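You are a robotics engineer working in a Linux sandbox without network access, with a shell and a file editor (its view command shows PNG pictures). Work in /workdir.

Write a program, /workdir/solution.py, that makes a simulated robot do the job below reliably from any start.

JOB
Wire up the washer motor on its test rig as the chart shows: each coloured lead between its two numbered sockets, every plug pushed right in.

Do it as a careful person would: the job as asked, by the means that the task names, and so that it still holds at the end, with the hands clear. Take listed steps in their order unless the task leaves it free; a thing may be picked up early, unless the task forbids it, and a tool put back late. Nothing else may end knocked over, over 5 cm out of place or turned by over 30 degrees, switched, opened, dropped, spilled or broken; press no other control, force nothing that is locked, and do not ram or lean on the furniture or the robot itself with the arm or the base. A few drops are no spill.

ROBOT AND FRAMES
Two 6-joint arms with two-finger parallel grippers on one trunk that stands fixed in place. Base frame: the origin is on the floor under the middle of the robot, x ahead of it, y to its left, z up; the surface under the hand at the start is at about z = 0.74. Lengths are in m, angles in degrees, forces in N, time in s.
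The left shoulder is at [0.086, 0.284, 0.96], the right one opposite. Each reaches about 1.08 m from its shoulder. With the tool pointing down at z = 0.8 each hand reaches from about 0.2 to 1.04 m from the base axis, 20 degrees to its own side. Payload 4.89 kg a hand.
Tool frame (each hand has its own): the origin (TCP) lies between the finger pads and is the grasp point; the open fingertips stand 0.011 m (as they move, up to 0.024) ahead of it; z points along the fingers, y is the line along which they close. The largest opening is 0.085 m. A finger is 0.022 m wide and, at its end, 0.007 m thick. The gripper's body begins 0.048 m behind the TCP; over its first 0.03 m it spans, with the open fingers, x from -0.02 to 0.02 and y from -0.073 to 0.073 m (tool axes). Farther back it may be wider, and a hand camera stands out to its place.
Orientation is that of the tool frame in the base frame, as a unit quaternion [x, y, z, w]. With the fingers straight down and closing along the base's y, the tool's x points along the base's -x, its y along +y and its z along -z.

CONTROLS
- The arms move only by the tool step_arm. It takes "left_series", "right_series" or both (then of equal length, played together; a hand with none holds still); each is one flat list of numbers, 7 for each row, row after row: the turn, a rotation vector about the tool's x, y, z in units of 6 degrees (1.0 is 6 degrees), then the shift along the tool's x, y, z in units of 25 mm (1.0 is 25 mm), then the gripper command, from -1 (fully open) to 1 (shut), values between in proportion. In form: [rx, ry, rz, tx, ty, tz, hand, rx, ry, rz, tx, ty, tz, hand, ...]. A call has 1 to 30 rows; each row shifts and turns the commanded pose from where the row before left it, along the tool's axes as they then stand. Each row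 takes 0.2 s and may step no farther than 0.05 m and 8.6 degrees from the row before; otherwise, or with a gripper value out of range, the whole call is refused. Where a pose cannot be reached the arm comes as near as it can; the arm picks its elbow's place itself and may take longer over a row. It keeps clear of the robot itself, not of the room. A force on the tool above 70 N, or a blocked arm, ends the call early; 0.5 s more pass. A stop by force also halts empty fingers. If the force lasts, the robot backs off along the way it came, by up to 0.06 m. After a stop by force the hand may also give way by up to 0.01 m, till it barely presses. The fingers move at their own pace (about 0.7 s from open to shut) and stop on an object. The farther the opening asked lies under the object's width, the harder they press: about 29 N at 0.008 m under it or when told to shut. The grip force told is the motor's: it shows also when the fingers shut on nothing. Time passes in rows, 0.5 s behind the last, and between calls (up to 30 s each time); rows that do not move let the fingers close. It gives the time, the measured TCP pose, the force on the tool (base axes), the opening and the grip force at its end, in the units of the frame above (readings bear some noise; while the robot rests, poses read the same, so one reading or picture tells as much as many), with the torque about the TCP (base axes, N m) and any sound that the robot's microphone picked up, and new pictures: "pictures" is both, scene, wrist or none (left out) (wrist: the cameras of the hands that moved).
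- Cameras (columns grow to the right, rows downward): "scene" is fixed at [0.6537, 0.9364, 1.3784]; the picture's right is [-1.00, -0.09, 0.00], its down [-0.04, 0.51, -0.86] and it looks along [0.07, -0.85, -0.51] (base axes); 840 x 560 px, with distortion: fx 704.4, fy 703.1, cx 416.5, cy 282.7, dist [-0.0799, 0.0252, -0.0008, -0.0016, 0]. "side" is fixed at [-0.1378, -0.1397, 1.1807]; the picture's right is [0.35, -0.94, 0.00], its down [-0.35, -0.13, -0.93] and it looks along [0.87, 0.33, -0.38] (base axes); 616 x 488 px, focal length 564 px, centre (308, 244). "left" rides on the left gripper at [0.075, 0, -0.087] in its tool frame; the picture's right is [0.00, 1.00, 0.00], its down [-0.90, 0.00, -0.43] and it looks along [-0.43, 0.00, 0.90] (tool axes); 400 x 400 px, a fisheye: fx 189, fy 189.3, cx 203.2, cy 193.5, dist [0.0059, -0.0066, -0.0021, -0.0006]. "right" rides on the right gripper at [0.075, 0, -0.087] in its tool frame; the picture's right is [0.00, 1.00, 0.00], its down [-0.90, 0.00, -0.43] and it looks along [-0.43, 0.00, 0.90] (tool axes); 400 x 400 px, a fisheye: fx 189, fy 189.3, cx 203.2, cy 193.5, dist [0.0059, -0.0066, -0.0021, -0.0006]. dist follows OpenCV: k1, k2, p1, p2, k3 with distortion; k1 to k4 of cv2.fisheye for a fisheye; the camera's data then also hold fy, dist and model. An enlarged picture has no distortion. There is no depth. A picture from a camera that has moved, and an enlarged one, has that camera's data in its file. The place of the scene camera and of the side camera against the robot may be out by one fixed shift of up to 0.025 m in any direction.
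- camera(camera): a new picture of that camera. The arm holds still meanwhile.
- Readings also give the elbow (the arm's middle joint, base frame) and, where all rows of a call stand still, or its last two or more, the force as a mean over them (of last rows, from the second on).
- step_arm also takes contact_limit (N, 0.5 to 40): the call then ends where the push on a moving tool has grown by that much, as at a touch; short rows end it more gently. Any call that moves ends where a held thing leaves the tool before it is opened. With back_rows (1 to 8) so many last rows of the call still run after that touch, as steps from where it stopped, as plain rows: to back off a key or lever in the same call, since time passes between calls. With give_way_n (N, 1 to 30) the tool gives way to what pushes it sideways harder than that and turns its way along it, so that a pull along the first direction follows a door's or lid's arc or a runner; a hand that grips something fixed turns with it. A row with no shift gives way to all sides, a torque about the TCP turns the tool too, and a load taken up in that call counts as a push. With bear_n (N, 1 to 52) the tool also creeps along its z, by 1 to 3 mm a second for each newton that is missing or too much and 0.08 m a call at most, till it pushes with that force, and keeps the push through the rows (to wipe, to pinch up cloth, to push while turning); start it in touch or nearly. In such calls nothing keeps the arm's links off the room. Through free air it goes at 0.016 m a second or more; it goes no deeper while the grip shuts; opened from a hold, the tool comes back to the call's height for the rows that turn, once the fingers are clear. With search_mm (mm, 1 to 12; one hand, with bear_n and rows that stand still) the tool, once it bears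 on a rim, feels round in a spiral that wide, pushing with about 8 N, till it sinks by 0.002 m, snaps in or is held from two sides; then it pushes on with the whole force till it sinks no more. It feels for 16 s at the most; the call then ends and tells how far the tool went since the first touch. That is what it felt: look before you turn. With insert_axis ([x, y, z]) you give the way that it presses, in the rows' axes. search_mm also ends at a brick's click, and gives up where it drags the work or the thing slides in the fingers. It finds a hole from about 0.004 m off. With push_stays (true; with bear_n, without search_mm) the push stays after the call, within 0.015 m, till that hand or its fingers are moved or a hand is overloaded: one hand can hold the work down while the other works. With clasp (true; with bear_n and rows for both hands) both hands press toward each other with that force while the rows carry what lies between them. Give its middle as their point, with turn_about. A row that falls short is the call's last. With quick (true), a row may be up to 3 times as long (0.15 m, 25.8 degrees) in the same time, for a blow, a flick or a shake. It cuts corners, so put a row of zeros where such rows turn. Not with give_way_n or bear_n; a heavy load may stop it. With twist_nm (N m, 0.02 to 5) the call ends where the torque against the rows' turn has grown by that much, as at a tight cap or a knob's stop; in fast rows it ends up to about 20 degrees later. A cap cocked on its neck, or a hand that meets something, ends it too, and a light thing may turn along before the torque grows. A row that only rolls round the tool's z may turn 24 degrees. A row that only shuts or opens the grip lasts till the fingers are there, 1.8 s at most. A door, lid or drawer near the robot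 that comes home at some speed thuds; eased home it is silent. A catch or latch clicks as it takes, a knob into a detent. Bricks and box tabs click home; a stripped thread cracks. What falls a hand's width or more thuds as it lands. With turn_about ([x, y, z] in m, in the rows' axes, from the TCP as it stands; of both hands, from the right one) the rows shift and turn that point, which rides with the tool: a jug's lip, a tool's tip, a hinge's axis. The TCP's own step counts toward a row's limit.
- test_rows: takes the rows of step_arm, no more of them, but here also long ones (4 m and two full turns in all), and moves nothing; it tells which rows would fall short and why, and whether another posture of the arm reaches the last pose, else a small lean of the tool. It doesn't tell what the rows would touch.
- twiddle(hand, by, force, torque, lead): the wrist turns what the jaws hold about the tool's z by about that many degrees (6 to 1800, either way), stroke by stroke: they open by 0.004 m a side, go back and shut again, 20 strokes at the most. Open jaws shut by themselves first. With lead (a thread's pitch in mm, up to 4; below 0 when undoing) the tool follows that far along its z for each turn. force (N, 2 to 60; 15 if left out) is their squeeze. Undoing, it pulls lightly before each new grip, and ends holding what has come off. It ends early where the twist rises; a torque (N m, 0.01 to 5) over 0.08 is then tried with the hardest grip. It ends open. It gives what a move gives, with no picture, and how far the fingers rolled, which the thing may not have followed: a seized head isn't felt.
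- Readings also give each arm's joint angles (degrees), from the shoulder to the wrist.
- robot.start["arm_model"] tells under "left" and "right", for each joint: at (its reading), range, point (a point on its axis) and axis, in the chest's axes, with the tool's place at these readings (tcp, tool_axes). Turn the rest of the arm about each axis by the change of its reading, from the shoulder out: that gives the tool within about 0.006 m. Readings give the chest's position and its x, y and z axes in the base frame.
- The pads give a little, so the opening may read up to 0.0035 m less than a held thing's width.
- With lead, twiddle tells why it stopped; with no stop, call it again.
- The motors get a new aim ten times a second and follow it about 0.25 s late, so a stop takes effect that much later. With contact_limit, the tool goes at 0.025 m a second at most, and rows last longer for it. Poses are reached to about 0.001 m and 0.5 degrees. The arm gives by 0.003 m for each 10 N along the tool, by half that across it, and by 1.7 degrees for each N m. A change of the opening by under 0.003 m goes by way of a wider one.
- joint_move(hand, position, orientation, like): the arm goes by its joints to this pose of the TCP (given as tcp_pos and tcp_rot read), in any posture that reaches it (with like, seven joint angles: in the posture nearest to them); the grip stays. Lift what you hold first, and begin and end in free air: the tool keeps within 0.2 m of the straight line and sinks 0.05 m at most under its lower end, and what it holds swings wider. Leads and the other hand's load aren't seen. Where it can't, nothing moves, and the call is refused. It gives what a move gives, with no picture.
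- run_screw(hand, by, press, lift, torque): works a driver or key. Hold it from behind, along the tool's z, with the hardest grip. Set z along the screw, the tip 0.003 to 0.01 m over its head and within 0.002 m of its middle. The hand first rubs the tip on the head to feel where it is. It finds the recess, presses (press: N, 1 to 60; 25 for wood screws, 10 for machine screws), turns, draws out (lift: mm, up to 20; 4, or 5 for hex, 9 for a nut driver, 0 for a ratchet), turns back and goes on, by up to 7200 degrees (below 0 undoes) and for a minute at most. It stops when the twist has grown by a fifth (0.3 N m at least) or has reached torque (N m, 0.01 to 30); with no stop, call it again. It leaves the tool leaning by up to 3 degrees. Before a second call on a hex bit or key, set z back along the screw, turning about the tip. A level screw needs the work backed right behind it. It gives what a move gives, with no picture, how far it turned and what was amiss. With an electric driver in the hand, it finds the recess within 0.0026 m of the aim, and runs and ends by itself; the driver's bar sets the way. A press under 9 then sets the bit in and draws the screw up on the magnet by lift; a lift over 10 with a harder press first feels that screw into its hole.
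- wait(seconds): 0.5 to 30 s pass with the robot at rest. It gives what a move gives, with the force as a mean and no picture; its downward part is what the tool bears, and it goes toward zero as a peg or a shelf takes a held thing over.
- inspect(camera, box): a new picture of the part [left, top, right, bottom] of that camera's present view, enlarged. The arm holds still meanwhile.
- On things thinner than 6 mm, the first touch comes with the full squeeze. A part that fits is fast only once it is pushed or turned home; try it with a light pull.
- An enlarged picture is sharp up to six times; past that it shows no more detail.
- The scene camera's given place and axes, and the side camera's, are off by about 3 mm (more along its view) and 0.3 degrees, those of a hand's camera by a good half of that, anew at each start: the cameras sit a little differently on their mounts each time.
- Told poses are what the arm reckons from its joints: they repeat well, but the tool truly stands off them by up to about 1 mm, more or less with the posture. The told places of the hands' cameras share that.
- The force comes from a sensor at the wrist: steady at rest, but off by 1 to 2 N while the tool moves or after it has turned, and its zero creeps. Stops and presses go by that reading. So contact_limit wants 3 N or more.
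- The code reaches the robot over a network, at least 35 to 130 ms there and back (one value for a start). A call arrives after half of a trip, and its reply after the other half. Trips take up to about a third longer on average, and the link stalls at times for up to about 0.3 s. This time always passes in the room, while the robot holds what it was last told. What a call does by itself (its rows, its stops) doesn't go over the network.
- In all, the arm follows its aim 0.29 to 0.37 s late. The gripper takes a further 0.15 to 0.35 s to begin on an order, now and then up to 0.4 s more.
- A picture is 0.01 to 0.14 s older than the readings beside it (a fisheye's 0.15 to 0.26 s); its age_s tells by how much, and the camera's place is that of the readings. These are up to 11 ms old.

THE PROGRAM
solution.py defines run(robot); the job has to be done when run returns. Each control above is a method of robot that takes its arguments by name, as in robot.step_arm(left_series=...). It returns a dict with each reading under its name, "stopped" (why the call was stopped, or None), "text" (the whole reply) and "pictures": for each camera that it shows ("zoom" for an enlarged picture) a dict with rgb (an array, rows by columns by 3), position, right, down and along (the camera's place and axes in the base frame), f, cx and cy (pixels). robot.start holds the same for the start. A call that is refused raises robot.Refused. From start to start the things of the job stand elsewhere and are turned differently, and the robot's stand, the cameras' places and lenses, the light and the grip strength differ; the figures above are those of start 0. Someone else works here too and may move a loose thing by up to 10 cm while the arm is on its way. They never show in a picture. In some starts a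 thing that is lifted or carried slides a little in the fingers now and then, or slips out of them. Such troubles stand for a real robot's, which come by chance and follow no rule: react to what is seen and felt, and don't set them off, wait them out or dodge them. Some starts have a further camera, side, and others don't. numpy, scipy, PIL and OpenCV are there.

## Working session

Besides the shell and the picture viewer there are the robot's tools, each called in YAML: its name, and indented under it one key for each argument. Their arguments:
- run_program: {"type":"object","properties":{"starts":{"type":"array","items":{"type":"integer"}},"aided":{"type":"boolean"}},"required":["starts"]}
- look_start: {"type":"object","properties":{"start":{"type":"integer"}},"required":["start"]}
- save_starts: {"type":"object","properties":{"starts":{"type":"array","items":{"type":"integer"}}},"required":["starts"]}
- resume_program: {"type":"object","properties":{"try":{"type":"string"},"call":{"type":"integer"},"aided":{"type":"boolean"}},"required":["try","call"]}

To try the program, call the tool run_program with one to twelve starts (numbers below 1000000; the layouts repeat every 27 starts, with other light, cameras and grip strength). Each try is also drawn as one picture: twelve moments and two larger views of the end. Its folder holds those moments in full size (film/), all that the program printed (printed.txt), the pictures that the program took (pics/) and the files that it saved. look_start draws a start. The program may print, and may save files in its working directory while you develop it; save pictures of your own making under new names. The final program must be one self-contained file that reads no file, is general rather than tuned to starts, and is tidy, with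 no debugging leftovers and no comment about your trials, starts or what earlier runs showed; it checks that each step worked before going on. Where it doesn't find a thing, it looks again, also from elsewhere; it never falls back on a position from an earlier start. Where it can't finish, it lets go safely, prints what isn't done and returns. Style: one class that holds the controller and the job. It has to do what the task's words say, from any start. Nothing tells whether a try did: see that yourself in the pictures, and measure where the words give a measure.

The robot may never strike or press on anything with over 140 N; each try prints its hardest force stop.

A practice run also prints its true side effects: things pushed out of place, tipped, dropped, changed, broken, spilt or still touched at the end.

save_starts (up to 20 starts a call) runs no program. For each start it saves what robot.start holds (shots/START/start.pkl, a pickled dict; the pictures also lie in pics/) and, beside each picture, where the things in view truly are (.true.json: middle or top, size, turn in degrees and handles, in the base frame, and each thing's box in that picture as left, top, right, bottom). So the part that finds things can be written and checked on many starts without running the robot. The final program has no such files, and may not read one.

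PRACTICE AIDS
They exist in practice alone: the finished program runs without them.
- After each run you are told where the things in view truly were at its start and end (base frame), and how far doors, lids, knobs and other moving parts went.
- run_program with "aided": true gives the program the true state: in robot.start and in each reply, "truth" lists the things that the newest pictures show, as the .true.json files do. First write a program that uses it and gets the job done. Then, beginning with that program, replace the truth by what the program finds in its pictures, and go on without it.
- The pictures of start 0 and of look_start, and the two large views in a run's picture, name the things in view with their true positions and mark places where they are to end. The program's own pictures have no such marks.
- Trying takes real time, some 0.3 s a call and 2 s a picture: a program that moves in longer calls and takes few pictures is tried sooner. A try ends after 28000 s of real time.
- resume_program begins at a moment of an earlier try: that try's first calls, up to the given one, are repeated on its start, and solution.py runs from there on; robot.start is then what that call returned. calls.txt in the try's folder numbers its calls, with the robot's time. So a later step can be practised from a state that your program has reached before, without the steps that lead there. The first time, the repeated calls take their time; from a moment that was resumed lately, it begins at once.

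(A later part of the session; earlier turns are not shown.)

View /workdir/v/m0.png

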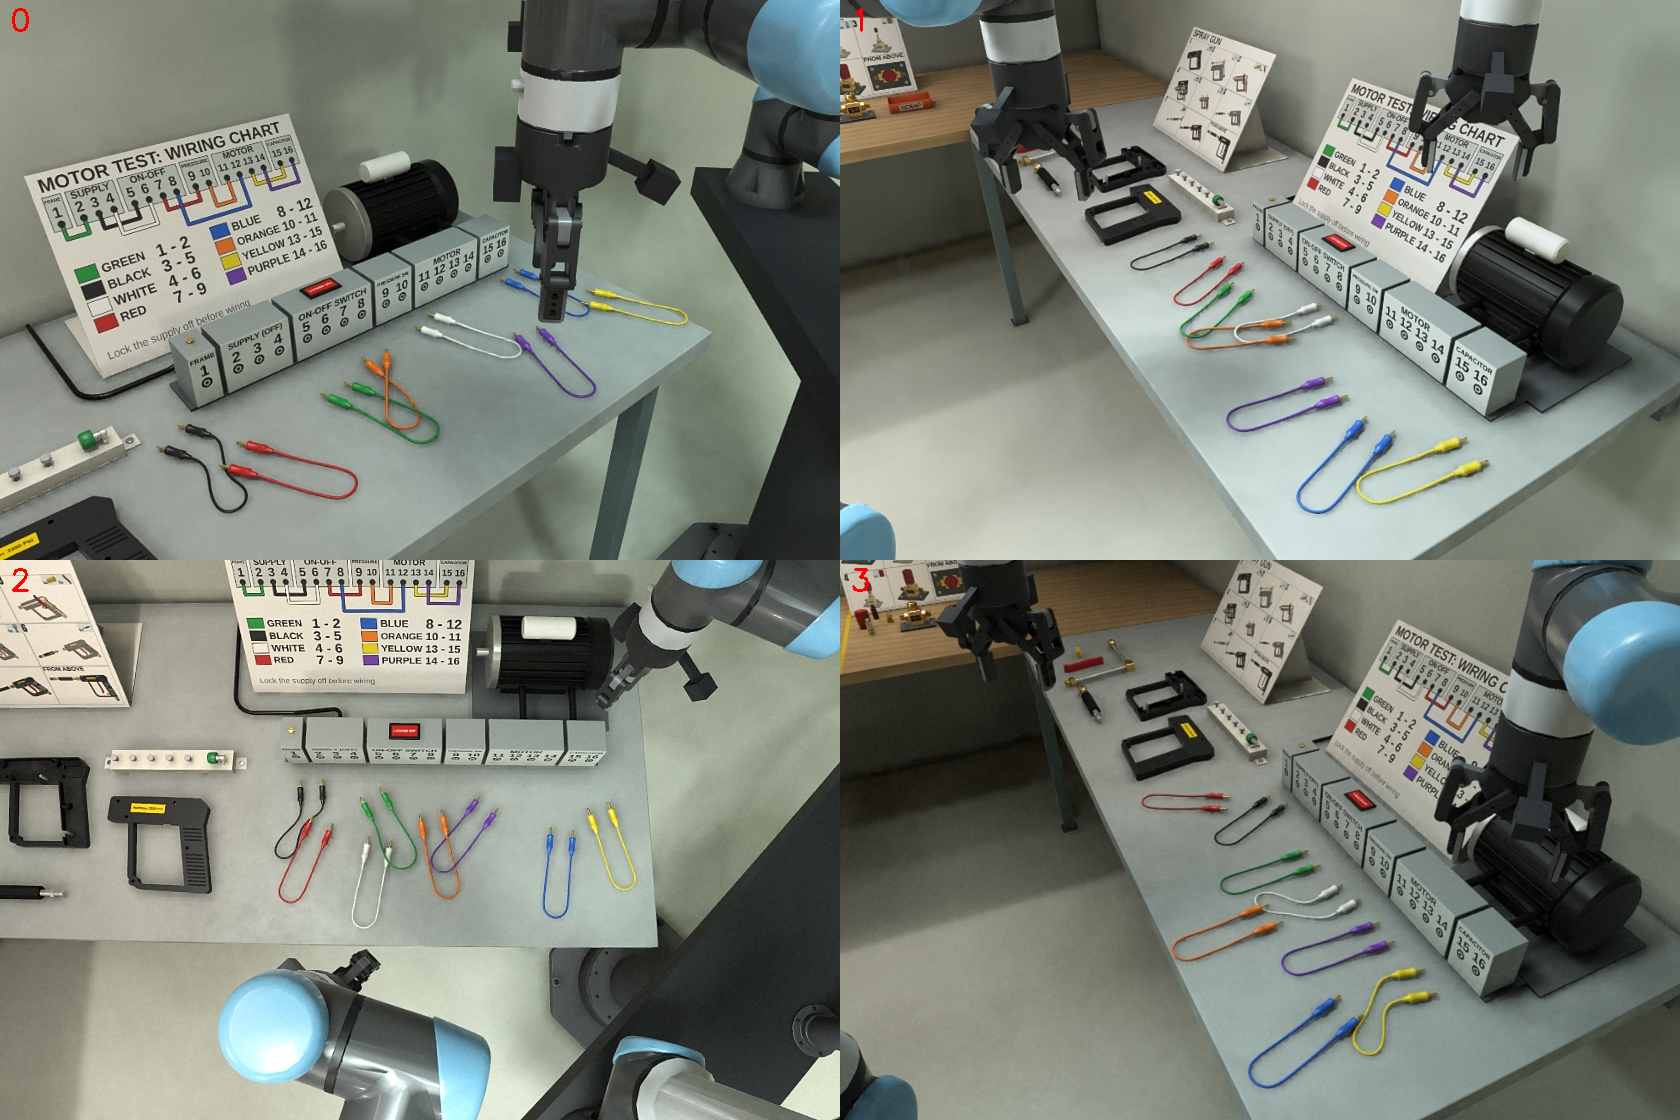

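View /workdir/v/m4.png

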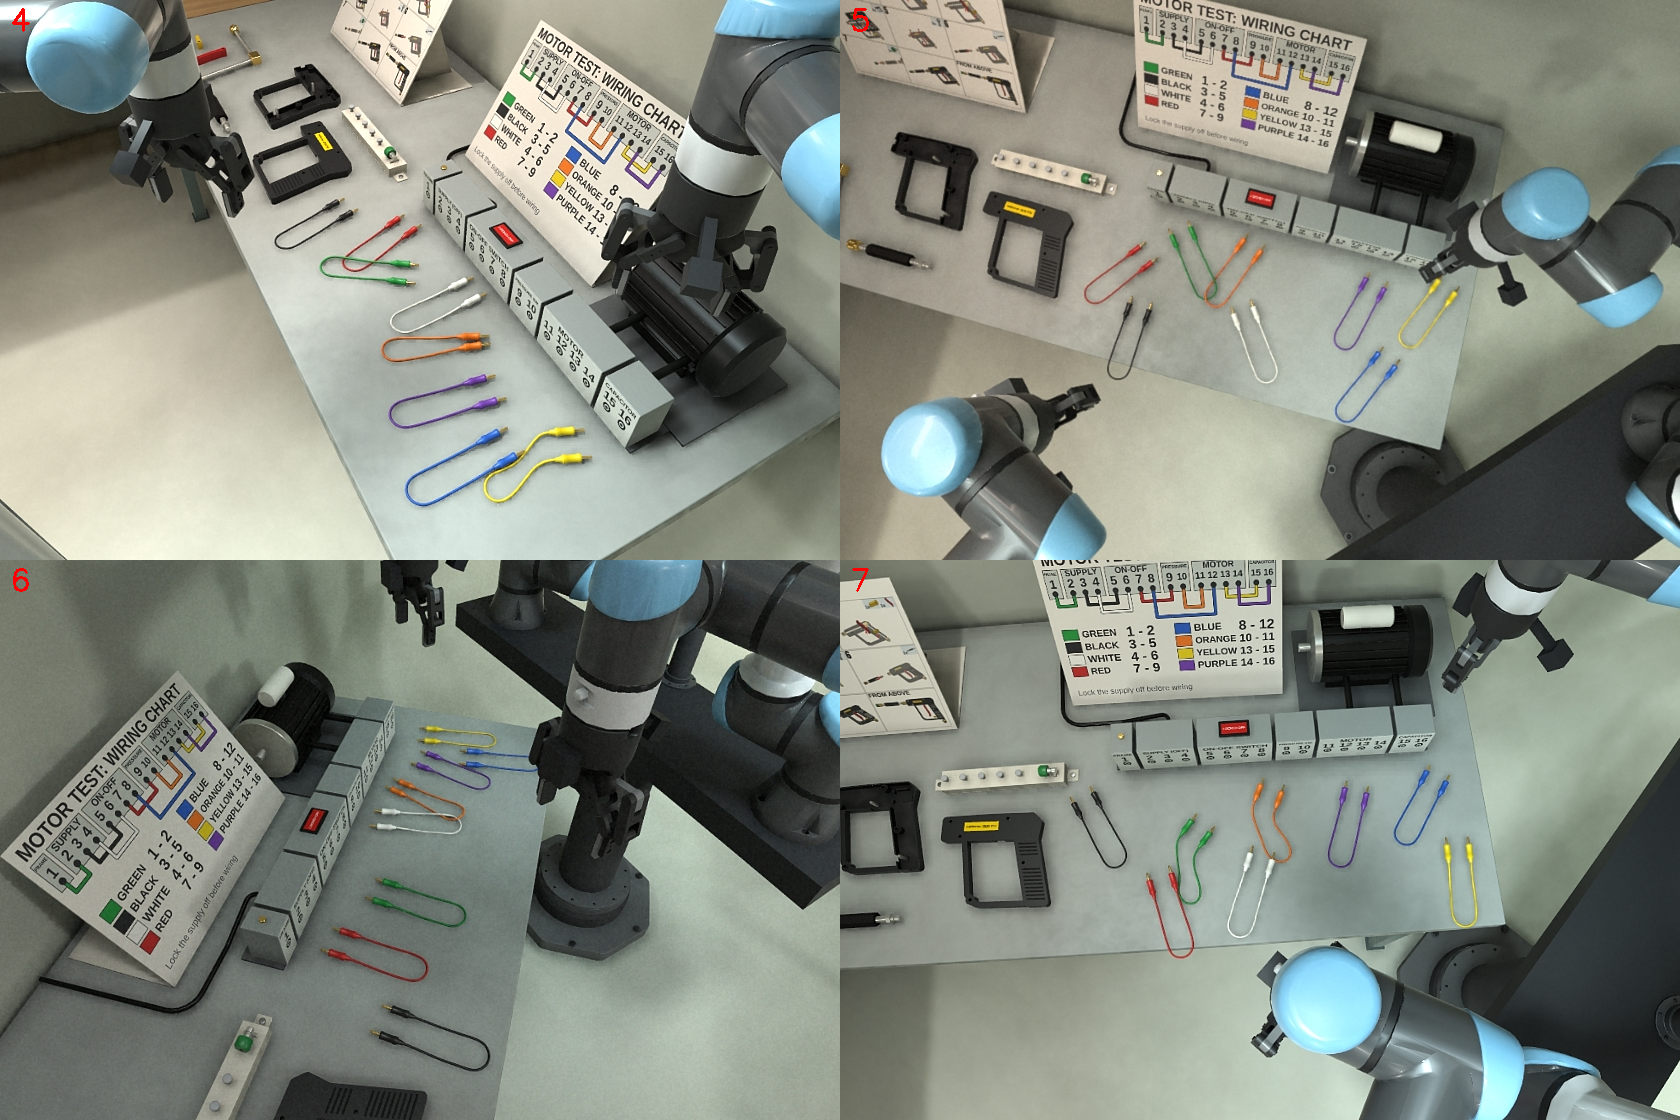

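View /workdir/v/m8.png

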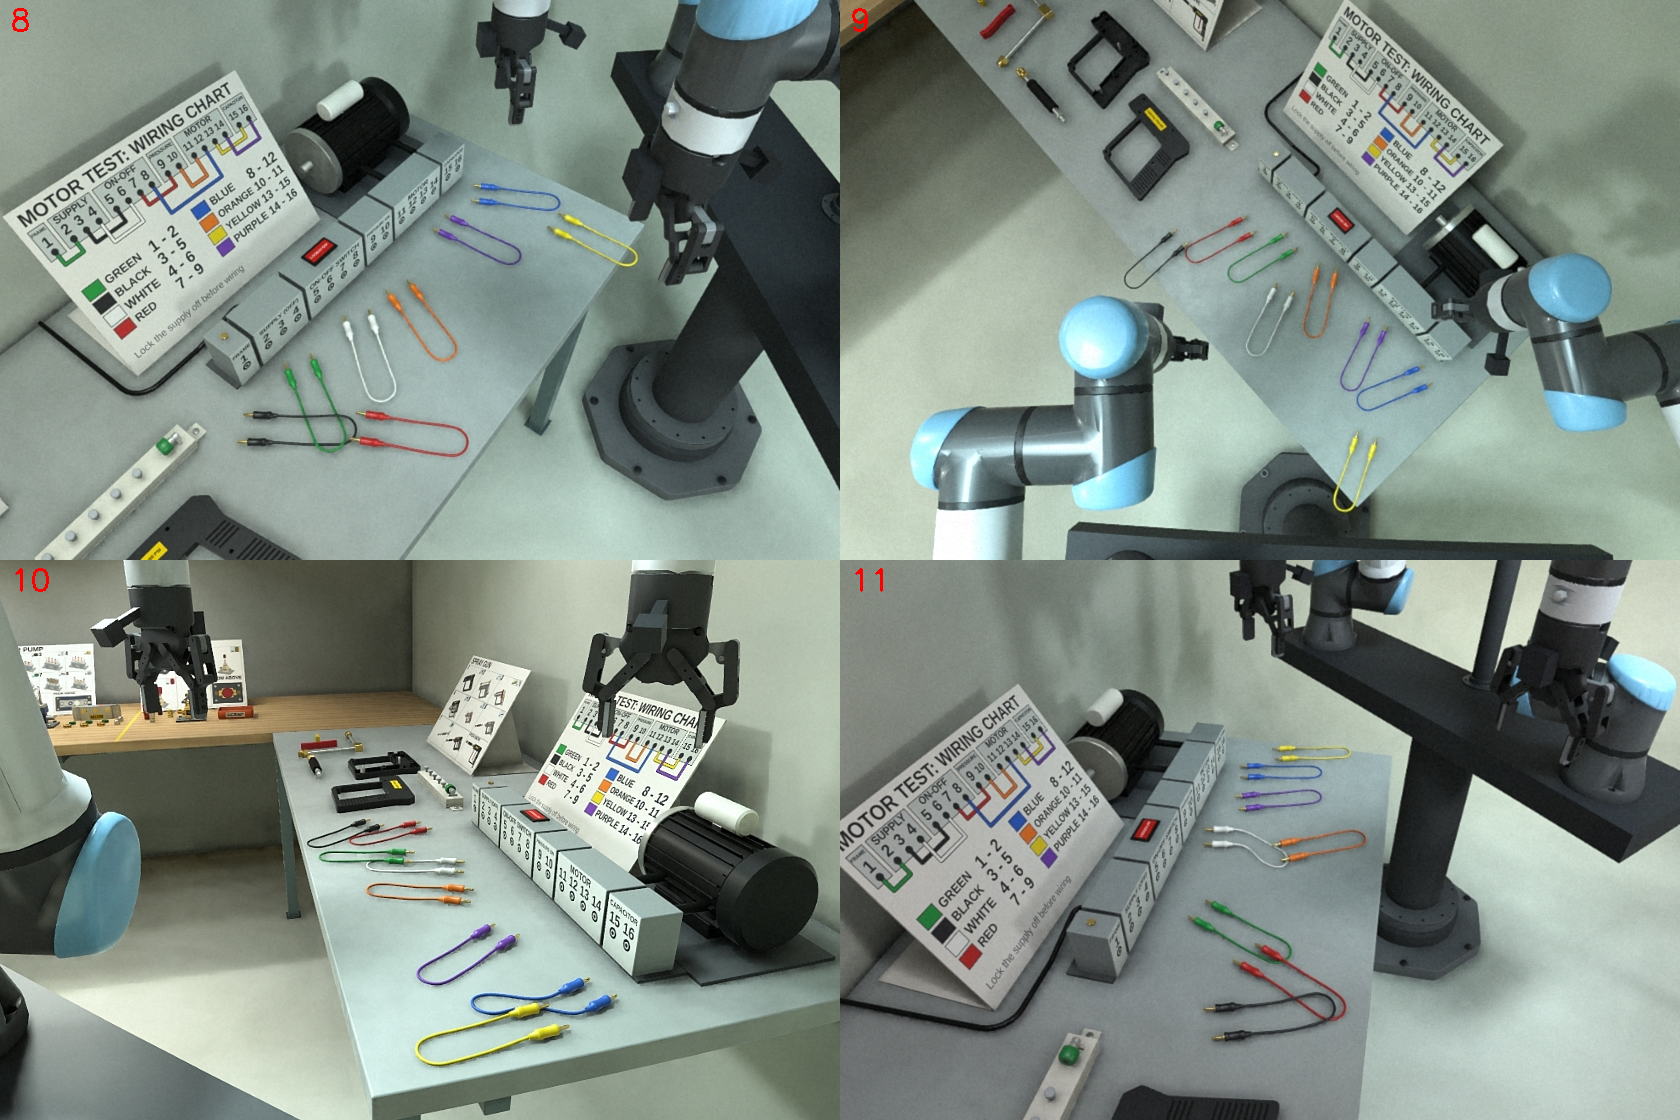

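View /workdir/v/m12.png

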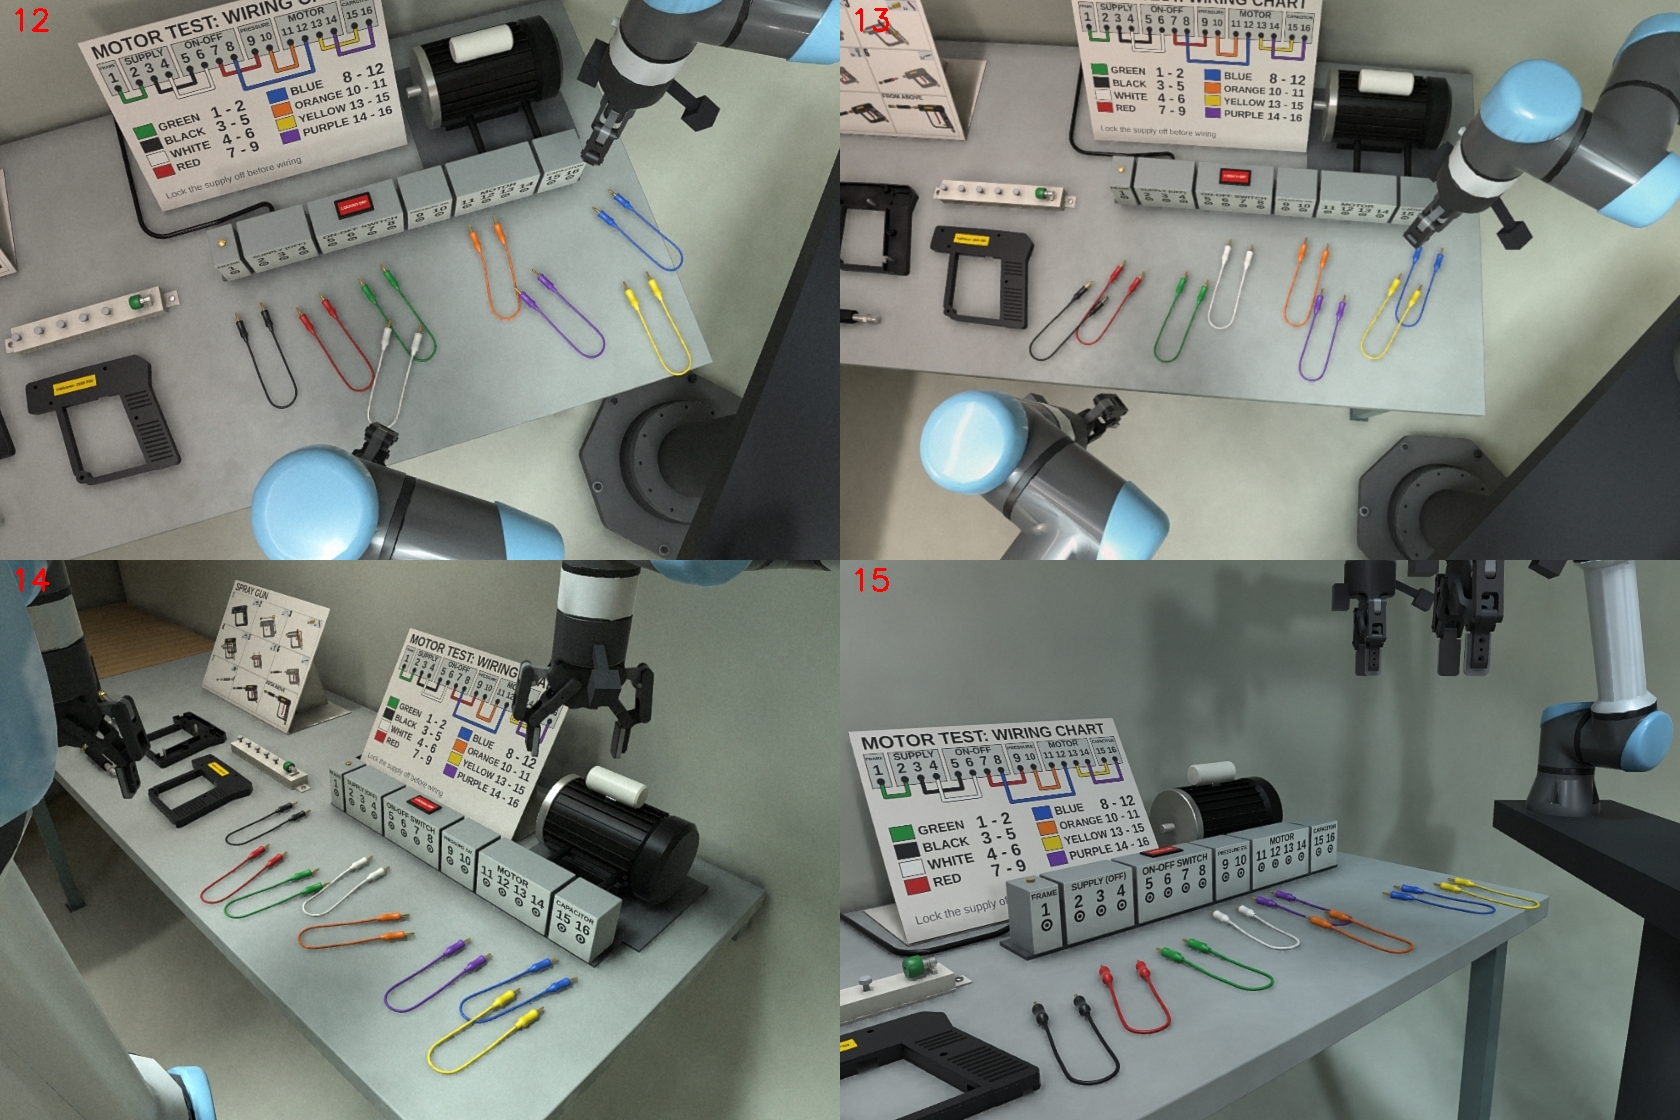

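View /workdir/v/m16.png

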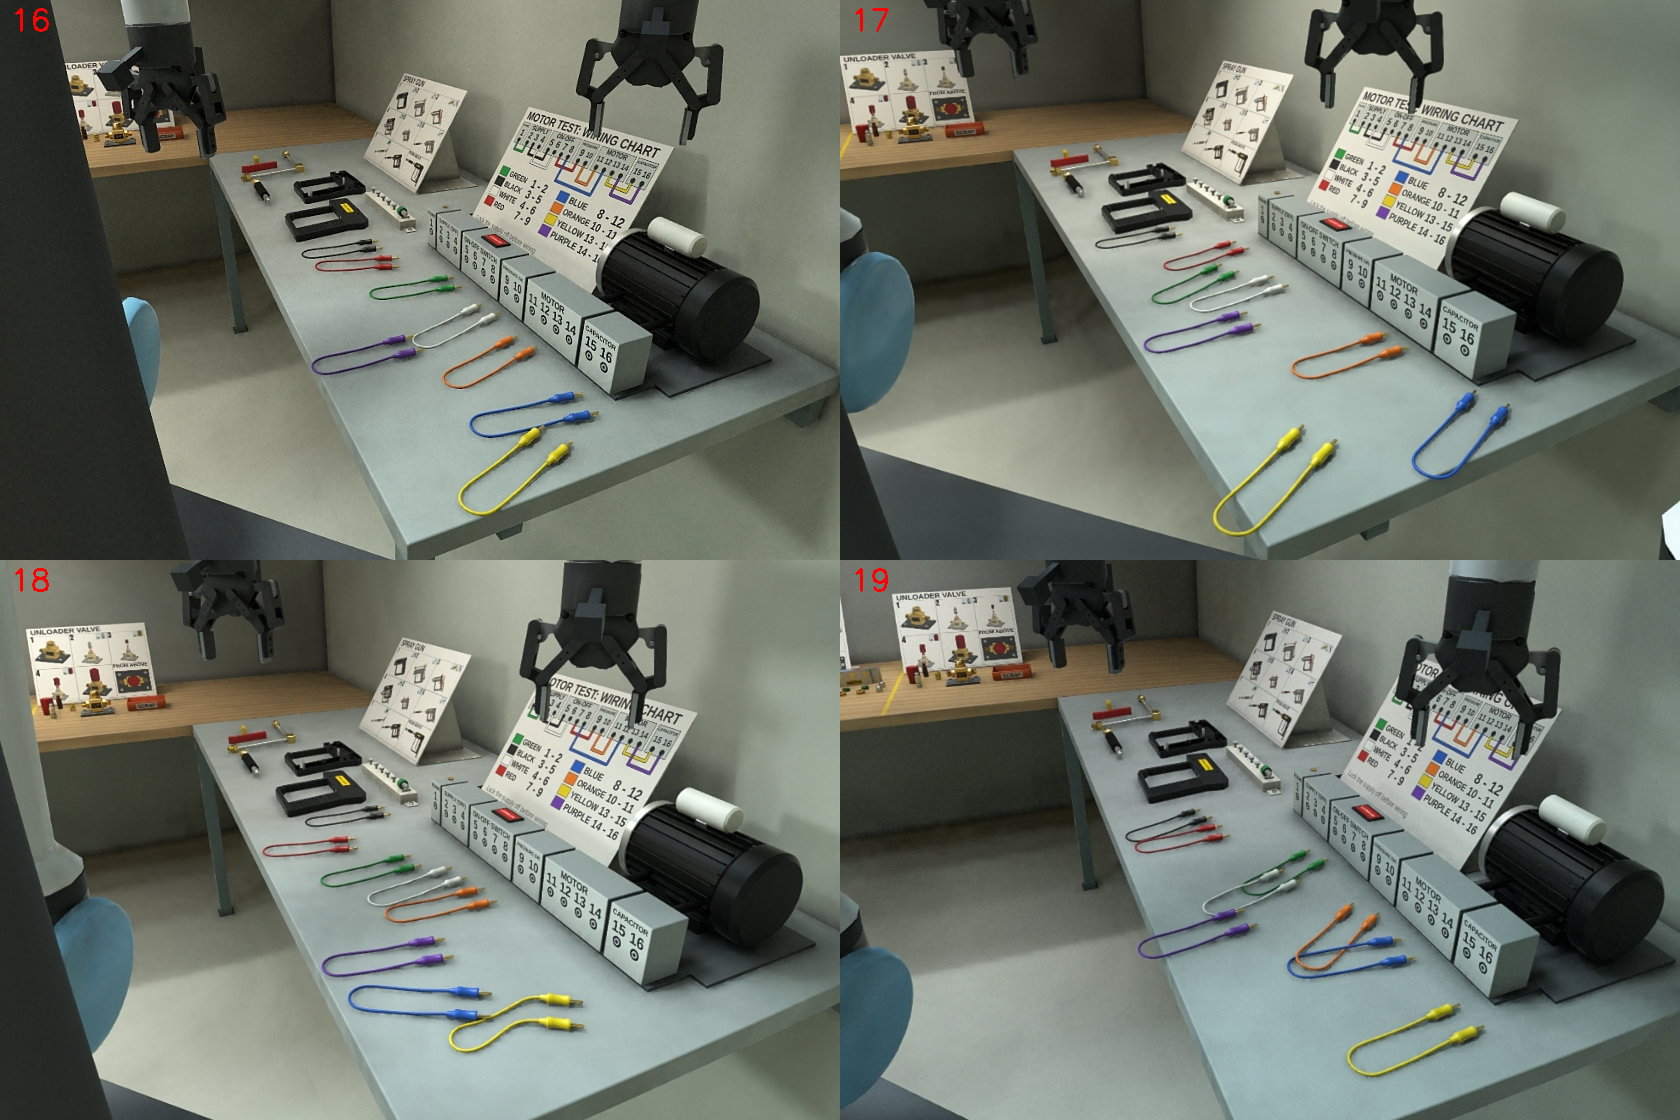

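View /workdir/v/m20.png

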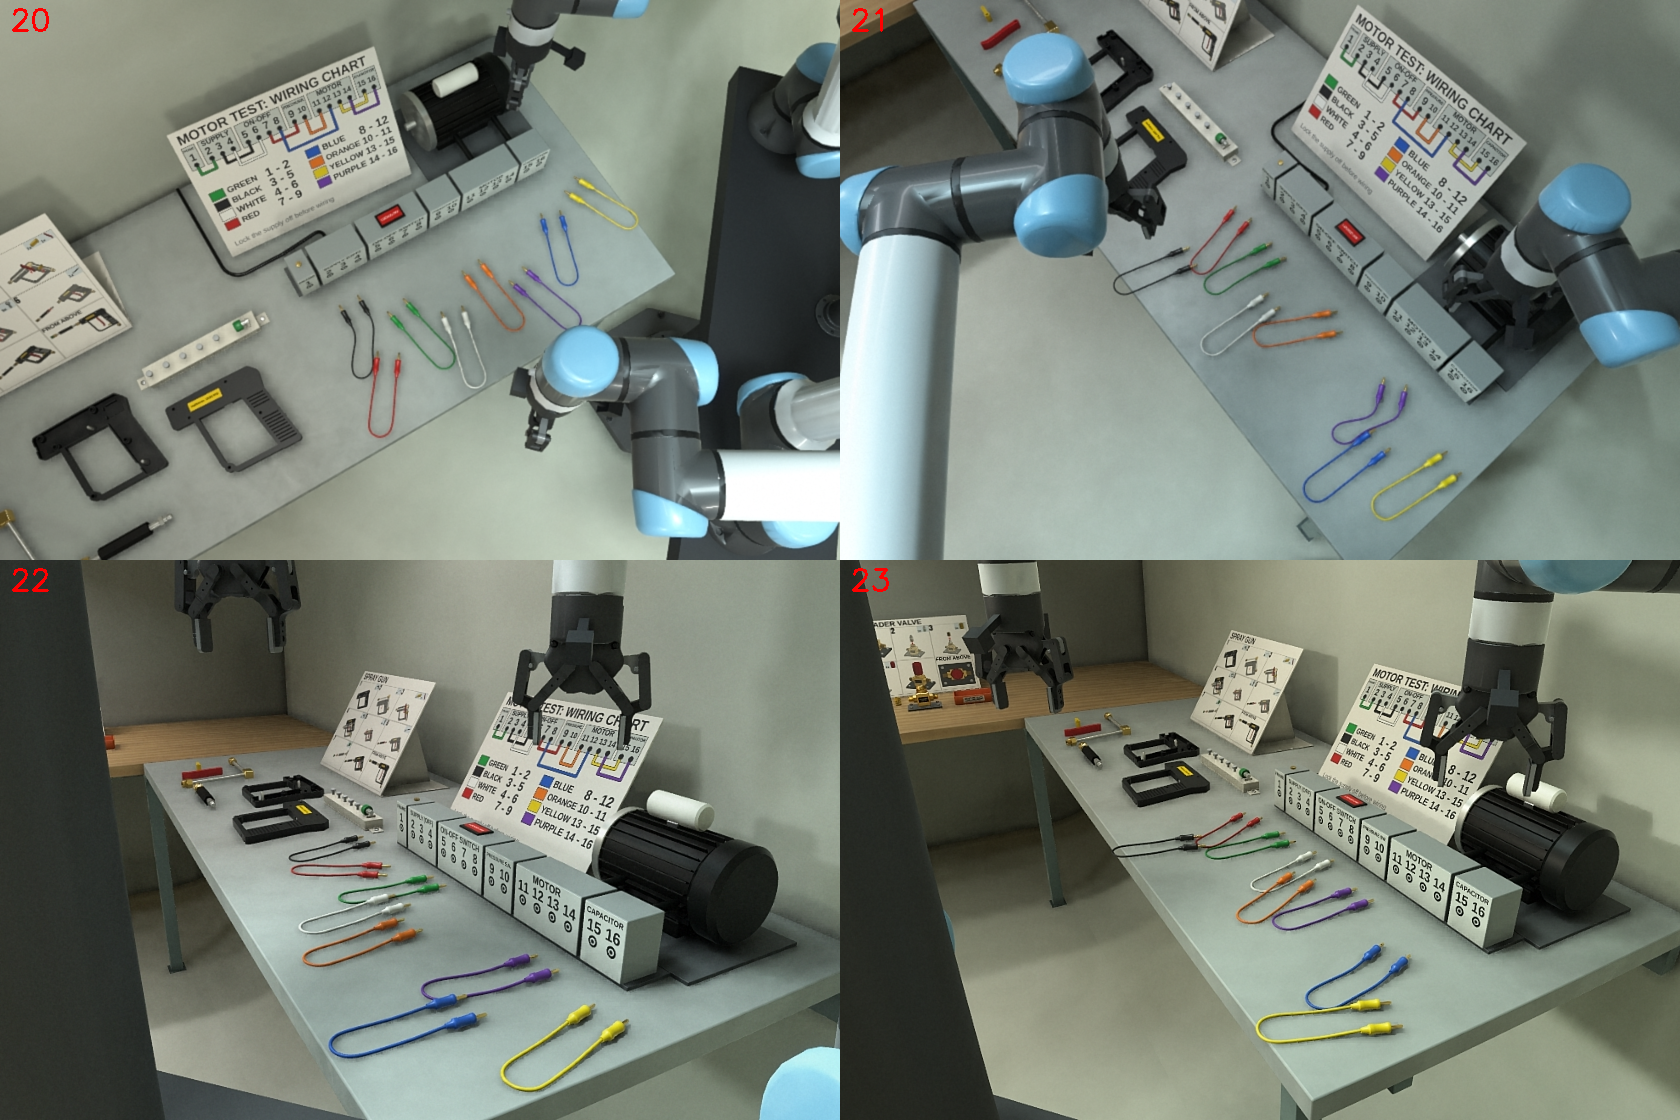

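View /workdir/v/m24.png

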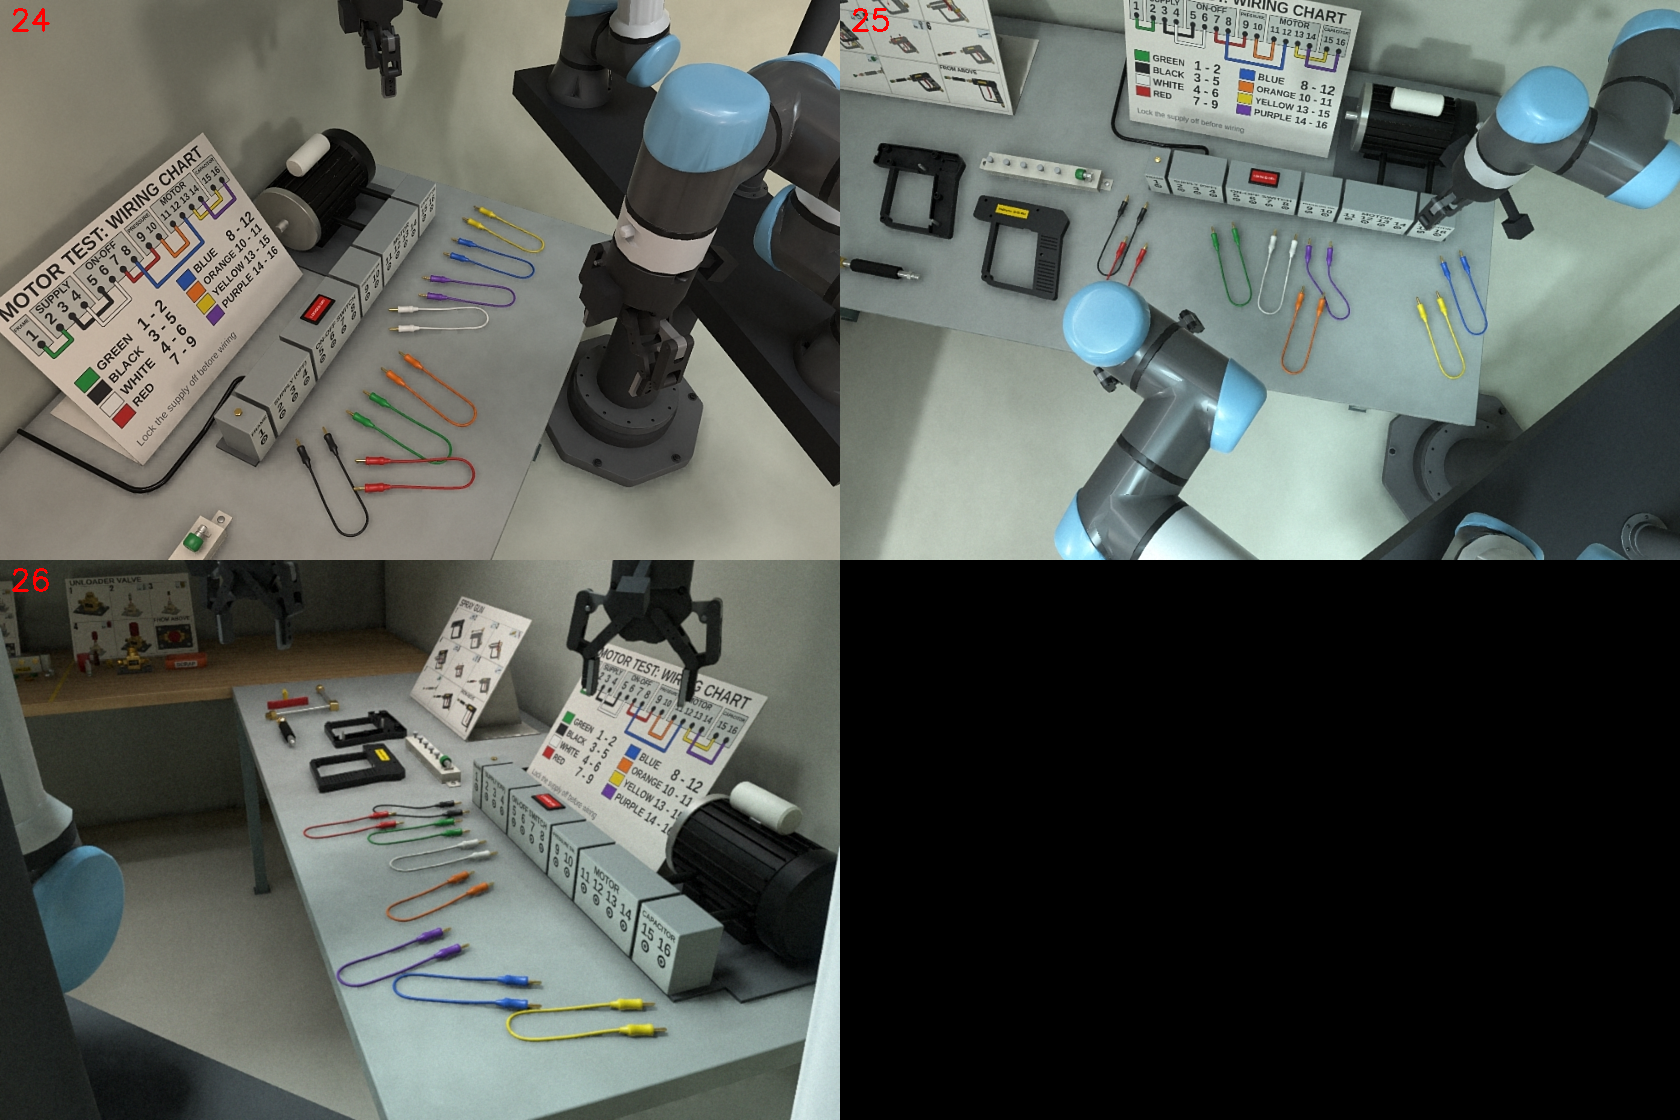

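```bash
cd /workdir; python3 -c "
import json,glob,collections
names=collections.Counter()
ex={}
for f in sorted(glob.glob('shots/*/pics/*.true.json')):
    d=json.load(open(f))
    for t in d['things']:
        names[t['name']]+=1; ex.setdefault(t['name'],(f,t))
    for k in d:
        if k not in('things','time_s'): print(k)
print(names)
for n,(f,t) in ex.items():
    if 'lead' not in n and 'plug' not in n: print(f,t)
"
```

```text
Counter({'green plug': 216, 'black plug': 216, 'white plug': 216, 'red plug': 216, 'blue plug': 216, 'green lead': 108, 'black lead': 108, 'white lead': 108, 'red lead': 108, 'blue lead': 108, 'orange lead': 108})
```

```bash
cd /workdir; cat > geo.py <<'E'
import numpy as np, cv2, pickle
def cam_R(p): return np.array([p['right'],p['down'],p['along']],float).T
def project(p,X):
    X=np.asarray(X,float); c=(X-p['position'])@cam_R(p)
    f=p['f'];fy=p.get('fy',f);m=p.get('model');d=p.get('dist')
    x,y,z=c[...,0],c[...,1],c[...,2]
    if m=='fisheye':
        r=np.hypot(x,y)+1e-12;t=np.arctan2(r,z);td=t*(1+d[0]*t**2+d[1]*t**4+d[2]*t**6+d[3]*t**8);u,v=x/r*td,y/r*td
    else:
        u,v=x/z,y/z
        if d is not None:
            r2=u*u+v*v;k=1+d[0]*r2+d[1]*r2**2+d[4]*r2**3
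            u,v=u*k+2*d[2]*u*v+d[3]*(r2+2*u*u),v*k+d[2]*(r2+2*v*v)+2*d[3]*u*v
    return np.stack([p['cx']+f*u,p['cy']+fy*v],-1)
def rays(p,uv):
    uv=np.asarray(uv,float).reshape(-1,1,2)
    K=np.array([[p['f'],0,p['cx']],[0,p.get('fy',p['f']),p['cy']],[0,0,1.]])
    if p.get('model')=='fisheye': n=cv2.fisheye.undistortPoints(uv,K,np.array(p['dist'],float))
    else: n=cv2.undistortPoints(uv,K,np.array(p.get('dist',np.zeros(5)),float))
    n=np.c_[n.reshape(-1,2),np.ones(len(uv))]@cam_R(p).T
    return n/np.linalg.norm(n,axis=1,keepdims=True)
def onz(p,uv,z):
    r=rays(p,uv);o=np.array(p['position']);return o+r*((z-o[2])/r[:,2])[:,None]
def tri(os,ds):
    A=0;b=0
    for o,d in zip(os,ds):
        M=np.eye(3)-np.outer(d,d);A=A+M;b=b+M@o
    return np.linalg.solve(A,b)
def ortho(p,z,x0,x1,y0,y1,res):
    xs=np.arange(x1,x0,-res);ys=np.arange(y1,y0,-res)
    X=np.stack(np.broadcast_arrays(xs[:,None],ys[None],z),-1)
    uv=project(p,X).astype(np.float32)
    return cv2.remap(p['rgb'],uv[...,0],uv[...,1],cv2.INTER_LINEAR)
def start(s): return pickle.load(open(f'/workdir/shots/{s}/start.pkl','rb'))
E
python3 -c "
from geo import *
np.set_printoptions(precision=4,suppress=True)
p=start(0)['pictures']['scene']
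print(onz(p,[[194,409],[509,268],[711,332],[290,555]],0.742))
for z in (0.77,0.775,0.78): print(onz(p,[[208,382],[503,253]],z))
for z in (0.81,0.815,0.82): print(onz(p,[[186,358],[511,224]],z))
ims=[]
for s in range(27):
    p=start(s)['pictures']['side']; print(s,p['position'],p['rgb'].shape,p['f'])
    im=cv2.resize(p['rgb'][:,:,::-1],(308,244),interpolation=cv2.INTER_AREA);cv2.putText(im,str(s),(5,20),0,.7,(0,0,255),2);ims.append(im)
ims+= [ims[0]*0]*3
cv2.imwrite('v/side.png',np.vstack([np.hstack(ims[i:i+6]) for i in range(0,30,6)]))
"
```

```text
[[ 1.0185  0.2393  0.742 ]
 [ 0.5825 -0.1877  0.742 ]
 [ 0.2645 -0.009   0.742 ]
 [ 0.8318  0.46    0.742 ]]
[[ 1.0029  0.214   0.77  ]
 [ 0.595  -0.1925  0.77  ]]
[[ 1.      0.22    0.775 ]
 [ 0.5955 -0.1832  0.775 ]]
[[ 0.9971  0.2259  0.78  ]
 [ 0.596  -0.1739  0.78  ]]
[[ 1.0267  0.2149  0.81  ]
 [ 0.5822 -0.2313  0.81  ]]
[[ 1.0235  0.2213  0.815 ]
 [ 0.5828 -0.221   0.815 ]]
[[ 1.0202  0.2276  0.82  ]
 [ 0.5835 -0.2107  0.82  ]]
0 [-0.1378 -0.1397  1.1807] (488, 616, 3) 563.9
1 [0.7973 0.8645 1.354 ] (488, 616, 3) 564.1
2 [-0.1892 -0.1557  1.2072] (488, 616, 3) 629.5
3 [1.031  0.7863 1.4354] (488, 616, 3) 562.0
4 [1.0125 0.88   1.4766] (488, 616, 3) 532.4
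5 [0.8418 0.8748 1.3818] (488, 616, 3) 546.4
6 [-0.1166 -0.2047  1.2286] (488, 616, 3) 600.2
7 [-0.1172 -0.0392  1.8879] (488, 616, 3) 670.4
8 [0.9232 1.149  2.1737] (488, 616, 3) 670.4
9 [-0.1323 -0.1924  1.3698] (488, 616, 3) 546.1
10 [0.7355 1.0308 1.3758] (488, 616, 3) 581.9
11 [0.8373 0.9649 1.9433] (488, 616, 3) 670.4
12 [0.0702 0.0535 1.6815] (488, 616, 3) 527.6
13 [1.0634 0.6541 1.4944] (488, 616, 3) 523.7
14 [0.8258 0.9533 1.398 ] (488, 616, 3) 570.0
15 [-0.1111 -0.0862  1.2934] (488, 616, 3) 593.4
16 [0.8607 0.9061 1.4007] (488, 616, 3) 531.9
17 [1.0123 0.73   1.4819] (488, 616, 3) 520.0
18 [-0.2847  0.1472  2.2518] (488, 616, 3) 670.4
19 [1.0644 0.829  1.4087] (488, 616, 3) 542.1
20 [0.7246 0.8893 1.4061] (488, 616, 3) 570.1
21 [1.0754 0.7749 1.4547] (488, 616, 3) 525.9
22 [0.9682 0.7073 1.5429] (488, 616, 3) 558.7
23 [0.9596 0.8043 1.4544] (488, 616, 3) 574.6
24 [-0.2265 -0.216   1.1617] (488, 616, 3) 670.4
25 [0.9099 0.8824 1.5267] (488, 616, 3) 548.3
26 [0.8908 0.782  1.4858] (488, 616, 3) 550.8
```

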